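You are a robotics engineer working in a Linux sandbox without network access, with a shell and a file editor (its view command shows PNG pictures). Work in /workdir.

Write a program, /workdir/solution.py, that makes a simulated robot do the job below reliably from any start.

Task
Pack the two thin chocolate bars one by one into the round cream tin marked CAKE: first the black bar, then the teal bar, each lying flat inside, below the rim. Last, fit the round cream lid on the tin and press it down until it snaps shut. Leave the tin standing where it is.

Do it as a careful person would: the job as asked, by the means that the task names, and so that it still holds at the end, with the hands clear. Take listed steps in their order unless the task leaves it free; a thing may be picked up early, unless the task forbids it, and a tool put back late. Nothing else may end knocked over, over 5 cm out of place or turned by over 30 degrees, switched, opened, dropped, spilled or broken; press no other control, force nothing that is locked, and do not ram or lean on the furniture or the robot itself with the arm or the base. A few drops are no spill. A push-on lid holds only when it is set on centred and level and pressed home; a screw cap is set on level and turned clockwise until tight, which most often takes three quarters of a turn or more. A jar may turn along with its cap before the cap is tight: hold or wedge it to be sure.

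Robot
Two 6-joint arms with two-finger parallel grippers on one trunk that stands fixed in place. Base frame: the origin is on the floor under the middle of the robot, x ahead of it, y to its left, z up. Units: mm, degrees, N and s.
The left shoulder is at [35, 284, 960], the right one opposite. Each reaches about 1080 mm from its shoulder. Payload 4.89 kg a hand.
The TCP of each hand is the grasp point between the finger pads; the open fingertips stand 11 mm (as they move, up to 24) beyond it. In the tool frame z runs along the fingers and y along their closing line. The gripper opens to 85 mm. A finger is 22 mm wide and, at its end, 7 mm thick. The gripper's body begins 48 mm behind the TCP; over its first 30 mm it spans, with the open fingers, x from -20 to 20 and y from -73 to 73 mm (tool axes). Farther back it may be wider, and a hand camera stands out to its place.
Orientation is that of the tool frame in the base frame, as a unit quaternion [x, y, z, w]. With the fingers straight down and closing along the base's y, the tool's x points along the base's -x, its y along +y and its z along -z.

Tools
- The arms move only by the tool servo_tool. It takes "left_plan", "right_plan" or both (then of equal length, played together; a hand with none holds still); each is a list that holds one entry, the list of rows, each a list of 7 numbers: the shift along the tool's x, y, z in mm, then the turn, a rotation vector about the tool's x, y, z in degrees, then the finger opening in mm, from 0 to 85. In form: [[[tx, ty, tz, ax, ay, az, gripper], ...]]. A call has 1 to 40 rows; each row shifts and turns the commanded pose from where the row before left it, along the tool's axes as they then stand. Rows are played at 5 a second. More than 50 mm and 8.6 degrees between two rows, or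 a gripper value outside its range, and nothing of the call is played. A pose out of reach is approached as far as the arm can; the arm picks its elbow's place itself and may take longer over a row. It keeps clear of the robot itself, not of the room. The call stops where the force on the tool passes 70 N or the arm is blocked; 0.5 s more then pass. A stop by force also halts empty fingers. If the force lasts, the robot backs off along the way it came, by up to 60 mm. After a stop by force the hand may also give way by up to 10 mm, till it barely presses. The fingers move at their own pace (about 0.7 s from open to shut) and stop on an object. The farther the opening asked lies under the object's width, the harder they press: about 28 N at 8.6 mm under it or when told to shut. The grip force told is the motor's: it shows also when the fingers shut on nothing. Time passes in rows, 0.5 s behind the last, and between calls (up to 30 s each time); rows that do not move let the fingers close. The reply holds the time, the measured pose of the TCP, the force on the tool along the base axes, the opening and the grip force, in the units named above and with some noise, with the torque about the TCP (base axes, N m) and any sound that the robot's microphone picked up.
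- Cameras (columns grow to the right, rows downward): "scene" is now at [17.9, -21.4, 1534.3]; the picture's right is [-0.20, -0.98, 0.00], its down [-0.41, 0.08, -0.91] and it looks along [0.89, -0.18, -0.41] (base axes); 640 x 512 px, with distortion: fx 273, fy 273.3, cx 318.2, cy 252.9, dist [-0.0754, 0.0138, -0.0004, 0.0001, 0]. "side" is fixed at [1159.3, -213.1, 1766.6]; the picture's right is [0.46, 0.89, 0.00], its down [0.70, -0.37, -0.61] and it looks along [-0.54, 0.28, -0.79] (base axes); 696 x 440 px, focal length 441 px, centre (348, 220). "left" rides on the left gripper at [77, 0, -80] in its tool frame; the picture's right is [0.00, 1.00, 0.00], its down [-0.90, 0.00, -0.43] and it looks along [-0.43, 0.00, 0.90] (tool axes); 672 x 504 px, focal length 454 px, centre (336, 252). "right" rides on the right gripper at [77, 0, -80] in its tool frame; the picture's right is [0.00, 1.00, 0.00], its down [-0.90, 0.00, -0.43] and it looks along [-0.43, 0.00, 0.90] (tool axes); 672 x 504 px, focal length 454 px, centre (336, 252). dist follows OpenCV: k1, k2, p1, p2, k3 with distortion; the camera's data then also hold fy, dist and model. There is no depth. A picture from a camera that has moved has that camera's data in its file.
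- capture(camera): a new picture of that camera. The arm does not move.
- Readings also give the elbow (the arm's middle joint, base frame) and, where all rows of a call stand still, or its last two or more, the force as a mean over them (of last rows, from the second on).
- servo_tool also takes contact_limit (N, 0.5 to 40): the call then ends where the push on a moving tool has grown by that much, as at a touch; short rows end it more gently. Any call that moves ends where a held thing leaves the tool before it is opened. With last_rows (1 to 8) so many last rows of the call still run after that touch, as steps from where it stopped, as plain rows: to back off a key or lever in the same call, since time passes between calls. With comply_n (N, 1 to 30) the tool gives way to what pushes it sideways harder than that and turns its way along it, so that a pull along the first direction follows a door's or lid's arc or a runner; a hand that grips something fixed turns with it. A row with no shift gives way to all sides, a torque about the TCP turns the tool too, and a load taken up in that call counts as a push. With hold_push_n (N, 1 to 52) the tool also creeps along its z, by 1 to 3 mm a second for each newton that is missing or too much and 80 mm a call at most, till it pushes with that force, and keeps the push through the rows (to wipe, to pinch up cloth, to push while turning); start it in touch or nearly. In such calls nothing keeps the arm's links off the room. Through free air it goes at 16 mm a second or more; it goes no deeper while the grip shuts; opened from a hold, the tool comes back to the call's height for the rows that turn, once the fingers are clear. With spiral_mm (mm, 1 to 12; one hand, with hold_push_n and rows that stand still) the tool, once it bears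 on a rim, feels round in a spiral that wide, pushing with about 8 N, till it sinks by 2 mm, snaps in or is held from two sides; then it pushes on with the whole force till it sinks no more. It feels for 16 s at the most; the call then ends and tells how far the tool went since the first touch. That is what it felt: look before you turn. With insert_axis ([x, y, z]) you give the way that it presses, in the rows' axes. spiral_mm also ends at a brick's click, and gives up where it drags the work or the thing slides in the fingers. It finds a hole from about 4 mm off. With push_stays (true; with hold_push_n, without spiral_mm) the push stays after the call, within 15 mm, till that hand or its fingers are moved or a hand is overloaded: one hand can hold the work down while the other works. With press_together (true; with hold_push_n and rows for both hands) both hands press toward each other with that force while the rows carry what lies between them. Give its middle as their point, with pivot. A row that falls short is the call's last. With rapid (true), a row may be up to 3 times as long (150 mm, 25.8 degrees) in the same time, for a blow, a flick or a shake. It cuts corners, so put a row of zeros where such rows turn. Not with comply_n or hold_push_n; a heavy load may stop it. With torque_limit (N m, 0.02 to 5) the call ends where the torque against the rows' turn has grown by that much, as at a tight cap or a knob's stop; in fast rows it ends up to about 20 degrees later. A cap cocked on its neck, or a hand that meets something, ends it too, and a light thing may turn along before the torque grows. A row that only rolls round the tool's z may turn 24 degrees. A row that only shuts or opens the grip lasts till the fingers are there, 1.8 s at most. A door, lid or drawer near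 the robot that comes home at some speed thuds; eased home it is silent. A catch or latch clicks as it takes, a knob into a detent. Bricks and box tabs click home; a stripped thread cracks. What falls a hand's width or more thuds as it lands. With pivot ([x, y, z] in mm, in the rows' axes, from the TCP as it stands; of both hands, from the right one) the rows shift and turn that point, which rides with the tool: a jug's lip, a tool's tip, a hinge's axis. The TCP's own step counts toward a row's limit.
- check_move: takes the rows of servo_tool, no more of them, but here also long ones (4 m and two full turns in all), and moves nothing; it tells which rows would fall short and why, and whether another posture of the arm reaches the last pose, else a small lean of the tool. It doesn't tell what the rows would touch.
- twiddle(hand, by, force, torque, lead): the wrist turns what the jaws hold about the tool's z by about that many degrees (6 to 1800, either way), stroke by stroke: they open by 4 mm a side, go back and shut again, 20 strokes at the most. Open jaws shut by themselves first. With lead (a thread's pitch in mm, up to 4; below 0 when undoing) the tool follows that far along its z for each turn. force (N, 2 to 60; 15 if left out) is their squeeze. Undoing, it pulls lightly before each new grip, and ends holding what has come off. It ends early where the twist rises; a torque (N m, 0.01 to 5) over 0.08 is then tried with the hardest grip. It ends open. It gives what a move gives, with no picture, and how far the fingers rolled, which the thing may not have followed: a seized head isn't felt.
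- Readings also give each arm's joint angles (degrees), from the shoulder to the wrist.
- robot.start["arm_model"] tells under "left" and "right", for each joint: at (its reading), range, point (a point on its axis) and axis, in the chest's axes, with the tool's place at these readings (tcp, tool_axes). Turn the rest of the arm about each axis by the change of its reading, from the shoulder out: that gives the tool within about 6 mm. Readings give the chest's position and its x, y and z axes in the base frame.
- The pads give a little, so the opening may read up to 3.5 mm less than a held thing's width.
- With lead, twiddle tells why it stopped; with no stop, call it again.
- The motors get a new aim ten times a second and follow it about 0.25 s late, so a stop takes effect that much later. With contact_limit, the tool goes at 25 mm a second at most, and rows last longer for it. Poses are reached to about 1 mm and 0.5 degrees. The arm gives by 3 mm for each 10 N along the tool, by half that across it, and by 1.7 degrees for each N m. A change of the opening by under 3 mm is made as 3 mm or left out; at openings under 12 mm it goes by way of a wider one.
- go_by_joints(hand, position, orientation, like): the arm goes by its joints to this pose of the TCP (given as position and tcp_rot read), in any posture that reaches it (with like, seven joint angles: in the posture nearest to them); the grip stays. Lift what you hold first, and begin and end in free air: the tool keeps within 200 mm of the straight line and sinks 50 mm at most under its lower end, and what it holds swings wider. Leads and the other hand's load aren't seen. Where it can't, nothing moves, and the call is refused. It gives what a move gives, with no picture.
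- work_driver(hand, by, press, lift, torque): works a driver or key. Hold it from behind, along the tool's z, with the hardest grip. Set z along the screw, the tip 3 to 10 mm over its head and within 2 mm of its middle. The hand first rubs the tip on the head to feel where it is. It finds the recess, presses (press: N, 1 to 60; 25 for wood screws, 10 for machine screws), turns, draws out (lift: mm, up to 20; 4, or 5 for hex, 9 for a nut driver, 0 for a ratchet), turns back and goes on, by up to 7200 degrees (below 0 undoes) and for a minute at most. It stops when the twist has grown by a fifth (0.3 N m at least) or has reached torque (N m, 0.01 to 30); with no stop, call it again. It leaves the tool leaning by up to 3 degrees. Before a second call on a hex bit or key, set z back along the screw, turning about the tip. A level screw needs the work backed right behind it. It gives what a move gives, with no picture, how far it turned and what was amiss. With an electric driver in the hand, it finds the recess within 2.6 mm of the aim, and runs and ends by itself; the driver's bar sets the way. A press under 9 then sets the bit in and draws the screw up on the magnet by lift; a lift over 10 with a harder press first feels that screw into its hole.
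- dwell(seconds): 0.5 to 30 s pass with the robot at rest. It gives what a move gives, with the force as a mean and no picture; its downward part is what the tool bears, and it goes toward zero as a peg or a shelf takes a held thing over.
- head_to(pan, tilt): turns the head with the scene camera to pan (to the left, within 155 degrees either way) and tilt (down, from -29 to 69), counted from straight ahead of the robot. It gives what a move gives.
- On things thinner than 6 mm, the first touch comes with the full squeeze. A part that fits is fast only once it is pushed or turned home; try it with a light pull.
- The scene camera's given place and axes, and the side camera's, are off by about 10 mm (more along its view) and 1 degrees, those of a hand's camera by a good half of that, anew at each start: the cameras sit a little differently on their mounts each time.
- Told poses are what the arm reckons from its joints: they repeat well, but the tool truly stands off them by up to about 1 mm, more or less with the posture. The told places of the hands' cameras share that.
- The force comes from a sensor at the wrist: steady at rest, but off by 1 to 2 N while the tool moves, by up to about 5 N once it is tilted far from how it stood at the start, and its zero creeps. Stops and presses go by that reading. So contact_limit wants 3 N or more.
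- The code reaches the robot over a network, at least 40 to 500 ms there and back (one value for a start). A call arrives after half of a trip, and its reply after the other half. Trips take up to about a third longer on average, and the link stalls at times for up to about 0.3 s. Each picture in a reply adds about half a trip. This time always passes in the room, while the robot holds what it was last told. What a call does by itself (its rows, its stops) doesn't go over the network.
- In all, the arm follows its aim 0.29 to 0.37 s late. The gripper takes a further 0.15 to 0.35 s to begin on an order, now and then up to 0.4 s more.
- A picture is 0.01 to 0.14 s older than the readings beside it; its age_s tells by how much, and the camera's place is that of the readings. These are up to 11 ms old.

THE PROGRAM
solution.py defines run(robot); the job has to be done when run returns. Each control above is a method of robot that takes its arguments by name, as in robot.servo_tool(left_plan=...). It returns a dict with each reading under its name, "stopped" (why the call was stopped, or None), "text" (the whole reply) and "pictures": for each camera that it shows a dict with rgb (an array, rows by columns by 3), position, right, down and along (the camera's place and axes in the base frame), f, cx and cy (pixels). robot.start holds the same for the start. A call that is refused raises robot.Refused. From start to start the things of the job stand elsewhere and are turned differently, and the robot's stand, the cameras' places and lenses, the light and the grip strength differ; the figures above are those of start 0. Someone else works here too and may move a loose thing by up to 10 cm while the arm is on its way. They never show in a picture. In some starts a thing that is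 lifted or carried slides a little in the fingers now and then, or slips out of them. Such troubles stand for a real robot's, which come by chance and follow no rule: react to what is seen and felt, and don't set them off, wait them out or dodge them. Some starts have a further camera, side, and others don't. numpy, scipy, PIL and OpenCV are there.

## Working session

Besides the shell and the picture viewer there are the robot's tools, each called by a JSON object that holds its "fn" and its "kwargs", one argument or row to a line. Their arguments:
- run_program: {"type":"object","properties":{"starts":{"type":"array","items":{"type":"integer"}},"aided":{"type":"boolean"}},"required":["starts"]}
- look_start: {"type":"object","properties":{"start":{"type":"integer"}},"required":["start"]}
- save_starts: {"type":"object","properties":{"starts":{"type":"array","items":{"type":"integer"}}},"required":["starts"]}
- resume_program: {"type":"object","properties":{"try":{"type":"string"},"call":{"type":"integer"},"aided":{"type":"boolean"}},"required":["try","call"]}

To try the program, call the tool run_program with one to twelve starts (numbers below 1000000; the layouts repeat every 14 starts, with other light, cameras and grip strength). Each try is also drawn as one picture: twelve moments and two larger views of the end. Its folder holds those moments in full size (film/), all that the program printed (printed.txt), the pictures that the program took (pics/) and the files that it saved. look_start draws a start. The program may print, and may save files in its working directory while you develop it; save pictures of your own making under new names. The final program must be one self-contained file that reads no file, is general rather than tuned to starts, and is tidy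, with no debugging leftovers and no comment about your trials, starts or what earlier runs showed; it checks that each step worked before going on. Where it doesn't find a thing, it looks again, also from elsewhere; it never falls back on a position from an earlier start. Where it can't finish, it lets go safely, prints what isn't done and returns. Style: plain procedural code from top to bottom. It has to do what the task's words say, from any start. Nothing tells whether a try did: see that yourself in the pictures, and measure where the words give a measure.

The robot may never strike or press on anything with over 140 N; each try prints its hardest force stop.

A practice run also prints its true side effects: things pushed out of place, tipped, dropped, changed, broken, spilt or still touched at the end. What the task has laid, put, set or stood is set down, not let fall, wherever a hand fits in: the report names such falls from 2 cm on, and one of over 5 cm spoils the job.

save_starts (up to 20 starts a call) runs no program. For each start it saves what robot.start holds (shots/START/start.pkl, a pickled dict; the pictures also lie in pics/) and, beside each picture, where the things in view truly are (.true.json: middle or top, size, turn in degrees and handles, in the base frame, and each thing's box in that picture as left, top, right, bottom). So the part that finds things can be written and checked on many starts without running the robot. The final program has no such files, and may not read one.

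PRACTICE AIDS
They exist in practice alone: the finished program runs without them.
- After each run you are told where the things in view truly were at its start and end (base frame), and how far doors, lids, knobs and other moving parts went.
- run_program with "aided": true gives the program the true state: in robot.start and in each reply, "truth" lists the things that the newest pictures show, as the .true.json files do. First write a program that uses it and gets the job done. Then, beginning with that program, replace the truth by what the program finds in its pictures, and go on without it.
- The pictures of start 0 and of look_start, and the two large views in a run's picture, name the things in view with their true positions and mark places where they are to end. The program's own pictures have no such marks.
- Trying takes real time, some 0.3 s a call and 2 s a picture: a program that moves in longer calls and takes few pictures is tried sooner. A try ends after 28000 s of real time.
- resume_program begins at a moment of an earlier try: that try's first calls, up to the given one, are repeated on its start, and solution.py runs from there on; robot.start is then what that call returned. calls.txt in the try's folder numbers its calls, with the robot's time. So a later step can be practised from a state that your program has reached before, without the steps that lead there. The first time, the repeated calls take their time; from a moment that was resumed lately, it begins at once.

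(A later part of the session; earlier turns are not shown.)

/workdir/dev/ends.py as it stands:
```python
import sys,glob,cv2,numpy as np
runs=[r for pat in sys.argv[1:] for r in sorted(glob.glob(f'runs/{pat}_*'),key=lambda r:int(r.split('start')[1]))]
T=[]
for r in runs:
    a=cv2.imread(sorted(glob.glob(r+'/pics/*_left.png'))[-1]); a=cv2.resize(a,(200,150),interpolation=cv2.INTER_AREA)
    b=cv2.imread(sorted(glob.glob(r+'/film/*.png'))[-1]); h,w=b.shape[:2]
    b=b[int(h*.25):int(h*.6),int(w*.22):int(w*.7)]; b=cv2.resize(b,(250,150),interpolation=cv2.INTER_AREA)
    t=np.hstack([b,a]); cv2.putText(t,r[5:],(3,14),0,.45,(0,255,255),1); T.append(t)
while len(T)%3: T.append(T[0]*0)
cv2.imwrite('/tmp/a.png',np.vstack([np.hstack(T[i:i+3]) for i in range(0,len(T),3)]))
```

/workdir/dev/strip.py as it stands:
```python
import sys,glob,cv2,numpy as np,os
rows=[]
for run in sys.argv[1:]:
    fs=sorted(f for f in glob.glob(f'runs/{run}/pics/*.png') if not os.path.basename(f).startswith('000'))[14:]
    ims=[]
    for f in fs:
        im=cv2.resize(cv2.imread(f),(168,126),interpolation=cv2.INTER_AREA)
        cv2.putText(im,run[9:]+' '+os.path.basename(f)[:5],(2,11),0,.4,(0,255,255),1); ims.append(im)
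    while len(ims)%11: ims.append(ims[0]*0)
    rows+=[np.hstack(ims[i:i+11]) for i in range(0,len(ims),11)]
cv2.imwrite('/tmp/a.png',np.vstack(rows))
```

{"fn": "run_program", "kwargs": {
  "starts": [15001,27182,31415,44721,57721,61803,70710,86602,141421,173205,223606,264575]
}}

```text
start 15001: the program ran to its end; ended at 277 s after 129 calls; force stops 0; side effects: none; picture: runs/023_start15001/film.png
truly, at the start (base frame, mm): chocolate bar middle [800.0, -71.0, 887.0], turned 35.0 degrees; cake box top [820.0, 150.0, 884.0], turned -90.0 degrees; chocolate bar middle [813.0, -246.0, 887.0], turned 5.0 degrees; biscuit tin middle [820.0, 150.0, 922.0], turned -90.0 degrees
truly, at the end (base frame, mm): chocolate bar middle [820.0, 151.0, 891.0], turned 51.0 degrees; cake box top [820.0, 150.0, 884.0], turned -90.0 degrees; chocolate bar middle [820.0, 150.0, 903.0], turned 42.0 degrees; biscuit tin middle [820.0, 150.0, 922.0], turned -90.0 degrees; oven glove middle [757.0, -519.0, 894.0], turned -86.0 degrees
truly, parts that move: baking cupboard drawer slides from 0 (shut) to 475 (open) mm: 0 at the start, 0 to 0 on the way, 0 at the end; oven door turns from 0 (shut) to 88 (open) degrees: -0 at the start, -0 to -0 on the way, -0 at the end; crockery cupboard door turns from 0 (shut) to 108 (open) degrees: 0 at the start, 0 to 0 on the way, 0 at the end
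The teal bar has slipped out of the fingers.
Both bars lie in the tin, and the lid has snapped shut.

start 27182: the program ran to its end; ended at 235 s after 112 calls; force stops 0; side effects: none; picture: runs/023_start27182/film.png
truly, at the start (base frame, mm): chocolate bar middle [730.0, -95.0, 887.0], turned 42.0 degrees; cake box top [820.0, 100.0, 884.0], turned -90.0 degrees; chocolate bar middle [746.0, -278.0, 887.0], turned 6.0 degrees; biscuit tin middle [820.0, 100.0, 922.0], turned -90.0 degrees
truly, at the end (base frame, mm): chocolate bar middle [819.0, 100.0, 891.0], turned 66.0 degrees; cake box top [819.0, 100.0, 884.0], turned -90.0 degrees; chocolate bar middle [819.0, 99.0, 903.0], turned -114.0 degrees; biscuit tin middle [819.0, 100.0, 922.0], turned -90.0 degrees
truly, parts that move: baking cupboard drawer slides from 0 (shut) to 475 (open) mm: 0 at the start, 0 to 0 on the way, 0 at the end; oven door turns from 0 (shut) to 88 (open) degrees: -0 at the start, -0 to -0 on the way, -0 at the end; crockery cupboard door turns from 0 (shut) to 108 (open) degrees: 0 at the start, 0 to 0 on the way, 0 at the end
Both bars lie in the tin, and the lid has snapped shut.

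start 31415: the program ran to its end; ended at 251 s after 114 calls; force stops 0; side effects: none; picture: runs/023_start31415/film.png
truly, at the start (base frame, mm): chocolate bar middle [756.0, -89.0, 887.0], turned -32.0 degrees; cake box top [796.0, 122.0, 884.0], turned -86.0 degrees; chocolate bar middle [780.0, -300.0, 887.0], turned -90.0 degrees; biscuit tin middle [796.0, 122.0, 922.0], turned -86.0 degrees; lid middle [790.0, 340.0, 897.0], turned -90.0 degrees
truly, at the end (base frame, mm): chocolate bar middle [796.0, 121.0, 891.0], turned -104.0 degrees; cake box top [796.0, 122.0, 884.0], turned -86.0 degrees; chocolate bar middle [796.0, 121.0, 903.0], turned -98.0 degrees; biscuit tin middle [796.0, 122.0, 922.0], turned -86.0 degrees
truly, parts that move: baking cupboard drawer slides from 0 (shut) to 475 (open) mm: 0 at the start, 0 to 0 on the way, 0 at the end; oven door turns from 0 (shut) to 88 (open) degrees: -0 at the start, -0 to -0 on the way, -0 at the end; crockery cupboard door turns from 0 (shut) to 108 (open) degrees: 0 at the start, 0 to 0 on the way, 0 at the end
Both bars lie in the tin, and the lid has snapped shut.

start 44721: the program ran to its end; ended at 283 s after 118 calls; force stops 0; side effects: none; picture: runs/023_start44721/film.png
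truly, at the start (base frame, mm): chocolate bar middle [853.0, -94.0, 887.0], turned 146.0 degrees; cake box top [829.0, 109.0, 884.0], turned 1.0 degrees; chocolate bar middle [827.0, -290.0, 887.0], turned 178.0 degrees; biscuit tin middle [829.0, 109.0, 922.0], turned 1.0 degrees
truly, at the end (base frame, mm): chocolate bar middle [828.0, 108.0, 891.0], turned -166.0 degrees; cake box top [829.0, 109.0, 884.0], turned 1.0 degrees; chocolate bar middle [829.0, 108.0, 903.0], turned -160.0 degrees; biscuit tin middle [829.0, 109.0, 922.0], turned 1.0 degrees
truly, parts that move: baking cupboard drawer slides from 0 (shut) to 475 (open) mm: 0 at the start, 0 to 0 on the way, 0 at the end; oven door turns from 0 (shut) to 88 (open) degrees: -0 at the start, -0 to -0 on the way, -0 at the end
Both bars lie in the tin, and the lid has snapped shut.

start 57721: the program ran to its end; ended at 233 s after 116 calls; force stops 0; side effects: none; picture: runs/023_start57721/film.png
truly, at the start (base frame, mm): chocolate bar middle [756.0, -89.0, 887.0], turned -32.0 degrees; cake box top [796.0, 122.0, 884.0], turned -86.0 degrees; chocolate bar middle [780.0, -300.0, 887.0], turned -90.0 degrees; biscuit tin middle [796.0, 122.0, 922.0], turned -86.0 degrees
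truly, at the end (base frame, mm): chocolate bar middle [796.0, 121.0, 891.0], turned -104.0 degrees; chocolate bar middle [796.0, 121.0, 903.0], turned -98.0 degrees; biscuit tin middle [796.0, 122.0, 922.0], turned -86.0 degrees
truly, parts that move: baking cupboard drawer slides from 0 (shut) to 475 (open) mm: 0 at the start, 0 to 0 on the way, 0 at the end; oven door turns from 0 (shut) to 88 (open) degrees: -0 at the start, -0 to -0 on the way, -0 at the end; crockery cupboard door turns from 0 (shut) to 108 (open) degrees: 0 at the start, 0 to 0 on the way, 0 at the end
Both bars lie in the tin, and the lid has snapped shut.

start 61803: the program ran to its end; ended at 358 s after 159 calls; force stops 0; side effects: none; picture: runs/023_start61803/film.png
truly, at the start (base frame, mm): chocolate bar middle [800.0, -71.0, 887.0], turned 35.0 degrees; cake box top [820.0, 150.0, 884.0], turned -90.0 degrees; chocolate bar middle [813.0, -246.0, 887.0], turned 5.0 degrees; biscuit tin middle [820.0, 150.0, 922.0], turned -90.0 degrees; lid middle [790.0, 390.0, 897.0], turned -90.0 degrees
truly, at the end (base frame, mm): chocolate bar middle [820.0, 150.0, 891.0], turned 51.0 degrees; cake box top [819.0, 150.0, 884.0], turned -90.0 degrees; chocolate bar middle [820.0, 150.0, 903.0], turned 46.0 degrees; biscuit tin middle [819.0, 150.0, 922.0], turned -90.0 degrees; oven glove middle [757.0, -519.0, 894.0], turned -86.0 degrees
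truly, parts that move: baking cupboard drawer slides from 0 (shut) to 475 (open) mm: 0 at the start, 0 to 0 on the way, 0 at the end; oven door turns from 0 (shut) to 88 (open) degrees: -0 at the start, -0 to -0 on the way, -0 at the end; crockery cupboard door turns from 0 (shut) to 108 (open) degrees: 0 at the start, 0 to 0 on the way, 0 at the end
The teal bar has slipped out of the fingers.
The teal bar has slipped out of the fingers.
The lid has slipped out of the fingers.
Both bars lie in the tin, and the lid has snapped shut.

start 70710: the program ran to its end; ended at 235 s after 112 calls; force stops 0; side effects: none; picture: runs/023_start70710/film.png
truly, at the start (base frame, mm): chocolate bar middle [748.0, -131.0, 887.0], turned 155.0 degrees; cake box top [768.0, 67.0, 884.0], turned 100.0 degrees; chocolate bar middle [742.0, -307.0, 887.0], turned -48.0 degrees; biscuit tin middle [768.0, 67.0, 922.0], turned 100.0 degrees
truly, at the end (base frame, mm): chocolate bar middle [768.0, 68.0, 891.0], turned 83.0 degrees; cake box top [768.0, 67.0, 884.0], turned 100.0 degrees; chocolate bar middle [767.0, 66.0, 903.0], turned -96.0 degrees; biscuit tin middle [768.0, 67.0, 922.0], turned 100.0 degrees
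truly, parts that move: baking cupboard drawer slides from 0 (shut) to 475 (open) mm: 0 at the start, 0 to 0 on the way, 0 at the end; oven door turns from 0 (shut) to 88 (open) degrees: -0 at the start, -0 to -0 on the way, -0 at the end; crockery cupboard door turns from 0 (shut) to 108 (open) degrees: 0 at the start, 0 to 0 on the way, 0 at the end
Both bars lie in the tin, and the lid has snapped shut.

start 86602: the program ran to its end; ended at 242 s after 115 calls; force stops 0; side effects: none; picture: runs/023_start86602/film.png
truly, at the start (base frame, mm): chocolate bar middle [830.0, -70.0, 887.0], turned -90.0 degrees; cake box top [775.0, 145.0, 884.0], turned 92.0 degrees; chocolate bar middle [850.0, -260.0, 887.0], turned -70.0 degrees; biscuit tin middle [775.0, 145.0, 922.0], turned 92.0 degrees; lid middle [840.0, 390.0, 897.0], turned -90.0 degrees
truly, at the end (base frame, mm): chocolate bar middle [775.0, 144.0, 891.0], turned -98.0 degrees; cake box top [775.0, 146.0, 884.0], turned 92.0 degrees; chocolate bar middle [774.0, 145.0, 903.0], turned -102.0 degrees; biscuit tin middle [775.0, 146.0, 922.0], turned 92.0 degrees
truly, parts that move: baking cupboard drawer slides from 0 (shut) to 475 (open) mm: 0 at the start, 0 to 0 on the way, 0 at the end; oven door turns from 0 (shut) to 88 (open) degrees: -0 at the start, -0 to -0 on the way, -0 at the end
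Both bars lie in the tin, and the lid has snapped shut.

start 141421: the program ran to its end; ended at 246 s after 121 calls; force stops 0; side effects: none; picture: runs/023_start141421/film.png
truly, at the start (base frame, mm): chocolate bar middle [800.0, -71.0, 887.0], turned 35.0 degrees; cake box top [820.0, 150.0, 884.0], turned -90.0 degrees; chocolate bar middle [813.0, -246.0, 887.0], turned 5.0 degrees; biscuit tin middle [820.0, 150.0, 922.0], turned -90.0 degrees
truly, at the end (base frame, mm): chocolate bar middle [821.0, 151.0, 891.0], turned 43.0 degrees; cake box top [820.0, 150.0, 884.0], turned -90.0 degrees; chocolate bar middle [821.0, 151.0, 903.0], turned 52.0 degrees; biscuit tin middle [820.0, 150.0, 922.0], turned -90.0 degrees; oven glove middle [756.0, -519.0, 894.0], turned -86.0 degrees
truly, parts that move: baking cupboard drawer slides from 0 (shut) to 475 (open) mm: 0 at the start, 0 to 0 on the way, 0 at the end; oven door turns from 0 (shut) to 88 (open) degrees: -0 at the start, -0 to -0 on the way, -0 at the end; oven temperature dial turns from 0 (shut) to 270 (open) degrees: 0 at the start, 0 to 0 on the way, 0 at the end; crockery cupboard door turns from 0 (shut) to 108 (open) degrees: 0 at the start, 0 to 0 on the way, 0 at the end
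Both bars lie in the tin, and the lid has snapped shut.

start 173205: the program ran to its end; ended at 277 s after 119 calls; force stops 0; side effects: none; picture: runs/023_start173205/film.png
truly, at the start (base frame, mm): chocolate bar middle [761.0, -147.0, 887.0], turned -120.0 degrees; cake box top [781.0, 74.0, 884.0], turned 10.0 degrees; chocolate bar middle [768.0, -326.0, 887.0], turned 4.0 degrees; biscuit tin middle [781.0, 74.0, 922.0], turned 10.0 degrees
truly, at the end (base frame, mm): chocolate bar middle [781.0, 74.0, 891.0], turned -97.0 degrees; cake box top [781.0, 74.0, 884.0], turned 10.0 degrees; chocolate bar middle [781.0, 75.0, 903.0], turned 93.0 degrees; biscuit tin middle [781.0, 74.0, 922.0], turned 10.0 degrees
truly, parts that move: baking cupboard drawer slides from 0 (shut) to 475 (open) mm: 0 at the start, 0 to 0 on the way, 0 at the end; oven door turns from 0 (shut) to 88 (open) degrees: -0 at the start, -0 to -0 on the way, -0 at the end; oven temperature dial turns from 0 (shut) to 270 (open) degrees: 0 at the start, 0 to 0 on the way, 0 at the end; crockery cupboard door turns from 0 (shut) to 108 (open) degrees: 0 at the start, 0 to 0 on the way, 0 at the end
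Both bars lie in the tin, and the lid has snapped shut.

start 223606: the program ran to its end; ended at 259 s after 114 calls; force stops 0; side effects: none; picture: runs/023_start223606/film.png
truly, at the start (base frame, mm): chocolate bar middle [830.0, -70.0, 887.0], turned -90.0 degrees; cake box top [775.0, 145.0, 884.0], turned 92.0 degrees; chocolate bar middle [850.0, -260.0, 887.0], turned -70.0 degrees; biscuit tin middle [775.0, 145.0, 922.0], turned 92.0 degrees
truly, at the end (base frame, mm): chocolate bar middle [775.0, 144.0, 891.0], turned -98.0 degrees; cake box top [775.0, 145.0, 884.0], turned 92.0 degrees; chocolate bar middle [775.0, 144.0, 903.0], turned -102.0 degrees; biscuit tin middle [775.0, 145.0, 922.0], turned 92.0 degrees
truly, parts that move: baking cupboard drawer slides from 0 (shut) to 475 (open) mm: 0 at the start, 0 to 0 on the way, 0 at the end; oven door turns from 0 (shut) to 88 (open) degrees: -0 at the start, -0 to -0 on the way, -0 at the end; crockery cupboard door turns from 0 (shut) to 108 (open) degrees: 0 at the start, 0 to 0 on the way, 0 at the end
Both bars lie in the tin, and the lid has snapped shut.

start 264575: the program ran to its end; ended at 253 s after 113 calls; force stops 0; side effects: none; picture: runs/023_start264575/film.png
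truly, at the start (base frame, mm): chocolate bar middle [742.0, -121.0, 887.0], turned 91.0 degrees; cake box top [753.0, 100.0, 884.0], turned 17.0 degrees; chocolate bar middle [780.0, -300.0, 887.0], turned -90.0 degrees; biscuit tin middle [753.0, 100.0, 922.0], turned 17.0 degrees
truly, at the end (base frame, mm): chocolate bar middle [752.0, 101.0, 891.0], turned 91.0 degrees; cake box top [752.0, 101.0, 884.0], turned 17.0 degrees; chocolate bar middle [753.0, 100.0, 903.0], turned -82.0 degrees; biscuit tin middle [752.0, 101.0, 922.0], turned 17.0 degrees
truly, parts that move: baking cupboard drawer slides from 0 (shut) to 475 (open) mm: 0 at the start, 0 to 0 on the way, 0 at the end; oven door turns from 0 (shut) to 88 (open) degrees: -0 at the start, -0 to -0 on the way, -0 at the end; crockery cupboard door turns from 0 (shut) to 108 (open) degrees: 0 at the start, 0 to 0 on the way, 0 at the end
Both bars lie in the tin, and the lid has snapped shut.
```

```bash
cd /workdir && python dev/ends.py 022 && cp /tmp/a.png /tmp/b.png && python dev/ends.py 023 && python -c "
import cv2,numpy as np
cv2.imwrite('/tmp/c.png',np.vstack([cv2.imread('/tmp/b.png'),cv2.imread('/tmp/a.png')]))"; python dev/strip.py 022_start890123 022_start234567; grep -c slipped runs/02[123]_*/printed.txt | grep -v ':0'; cat runs/02[123]_*/printed.txt | sort | uniq -c
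```

```text
runs/021_start4321/printed.txt:1
runs/021_start4322/printed.txt:2
runs/022_start234567/printed.txt:4
runs/022_start567890/printed.txt:1
runs/022_start81212/printed.txt:1
runs/022_start890123/printed.txt:6
runs/022_start90417/printed.txt:2
runs/023_start15001/printed.txt:1
runs/023_start61803/printed.txt:3
     36 Both bars lie in the tin, and the lid has snapped shut.
      8 The black bar has slipped out of the fingers.
      5 The lid has slipped out of the fingers.
      8 The teal bar has slipped out of the fingers.
```

View /tmp/c.png

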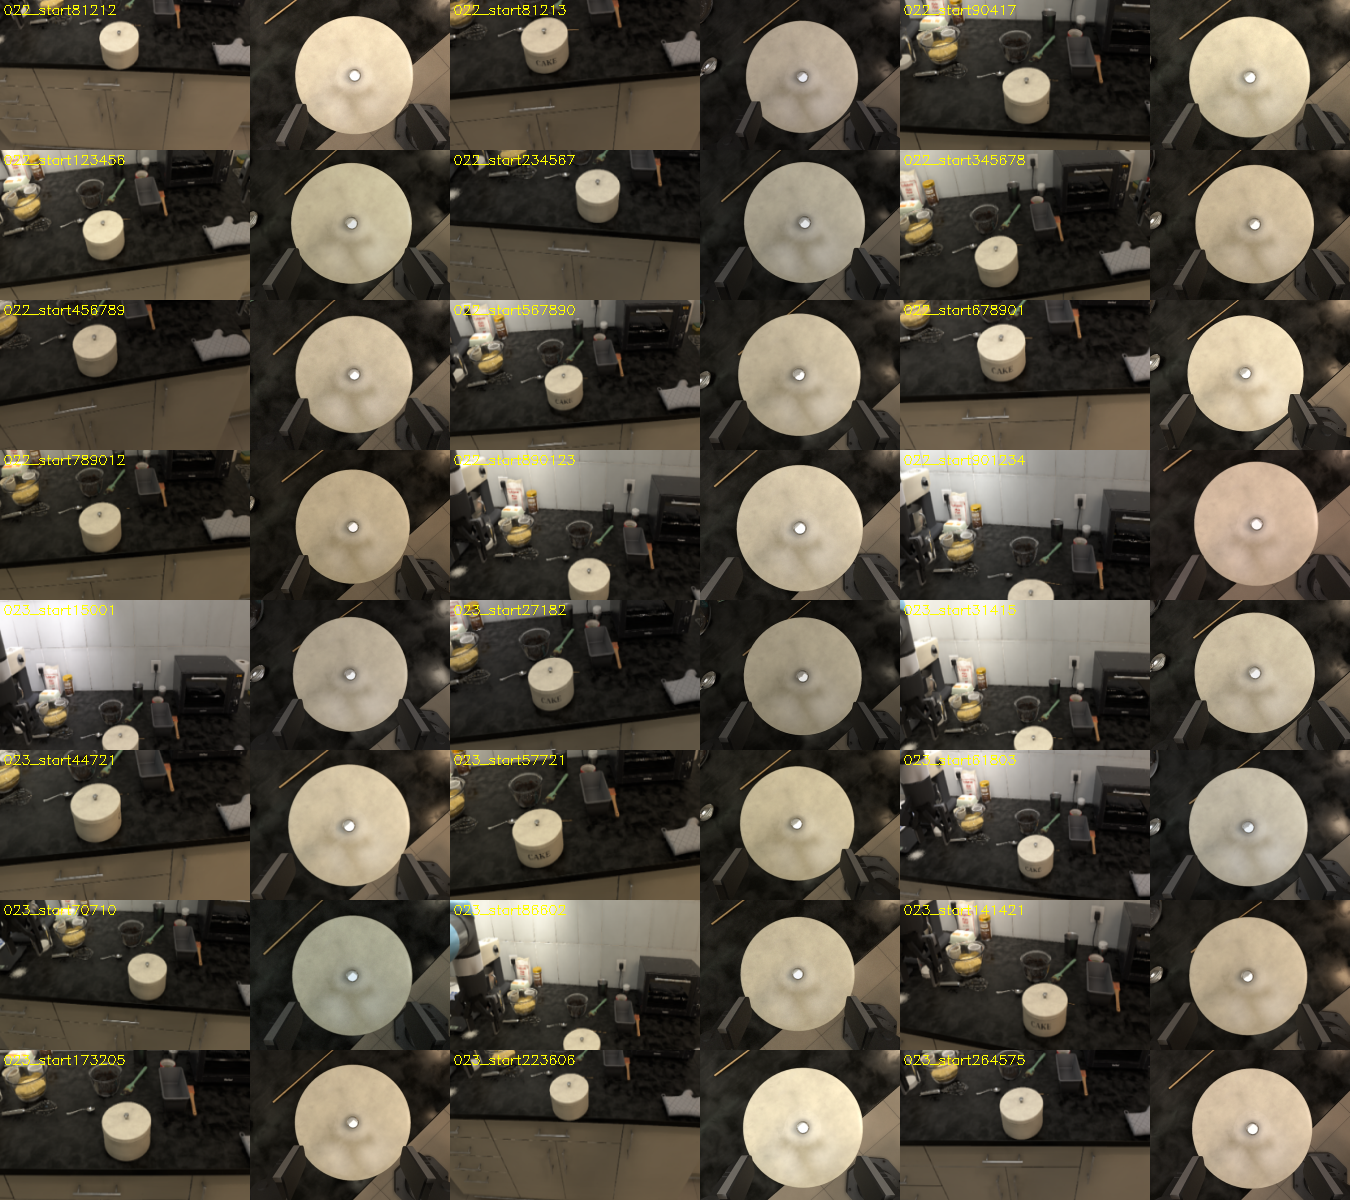

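View /tmp/a.png

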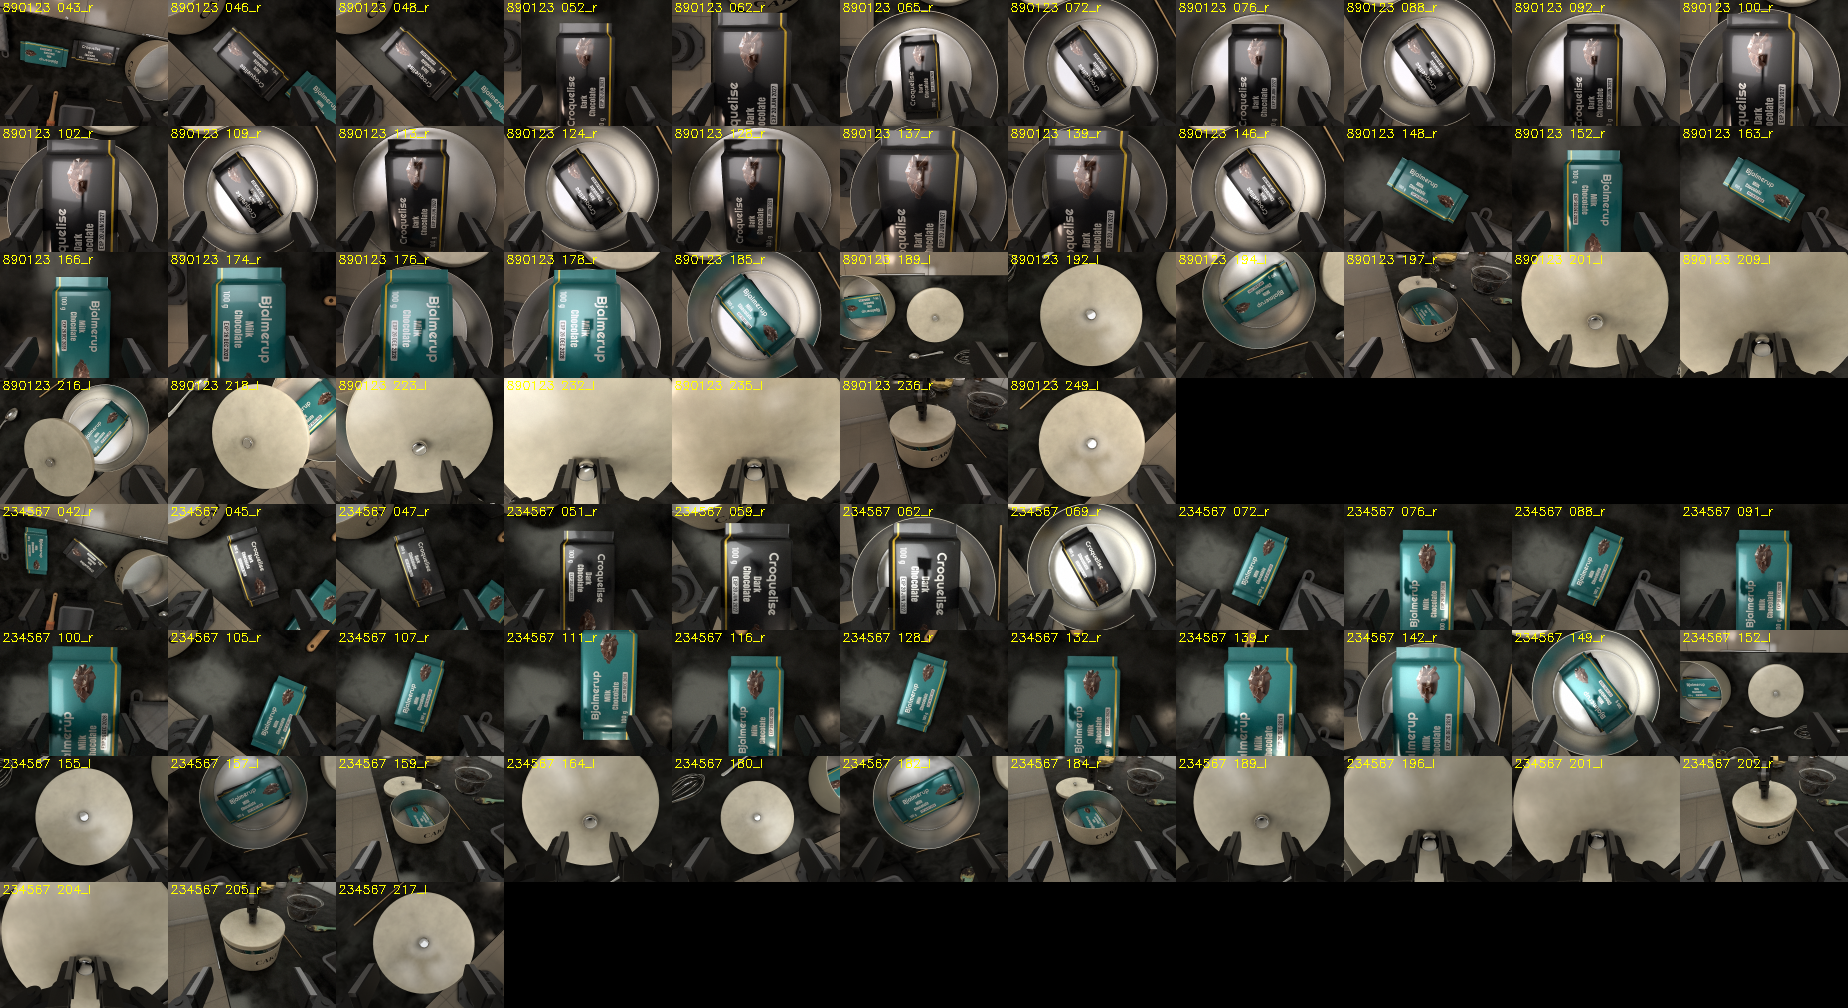

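```bash
cd /workdir && md5sum solution.py runs/021_start4312/solution.py runs/023_start264575/solution.py && grep -n "^import\|^from\|print(" solution.py | grep -v "_print("
```

```text
84f81d1d05916a0bafcf57a49bd04513  solution.py
84f81d1d05916a0bafcf57a49bd04513  runs/021_start4312/solution.py
84f81d1d05916a0bafcf57a49bd04513  runs/023_start264575/solution.py
9:import itertools
10:import re
12:import cv2
13:import numpy as np
14:from scipy.optimize import least_squares
15:from scipy.spatial.transform import Rotation
989:            print(f"The {colour} bar has slipped out of the fingers.")
1070:            print("The lid has slipped out of the fingers.")
1137:        print("Both bars lie in the tin, and the lid has snapped shut.")
1139:        print(f"Stopped, because {reason}. Not done: {', '.join(to_do)}.")
```

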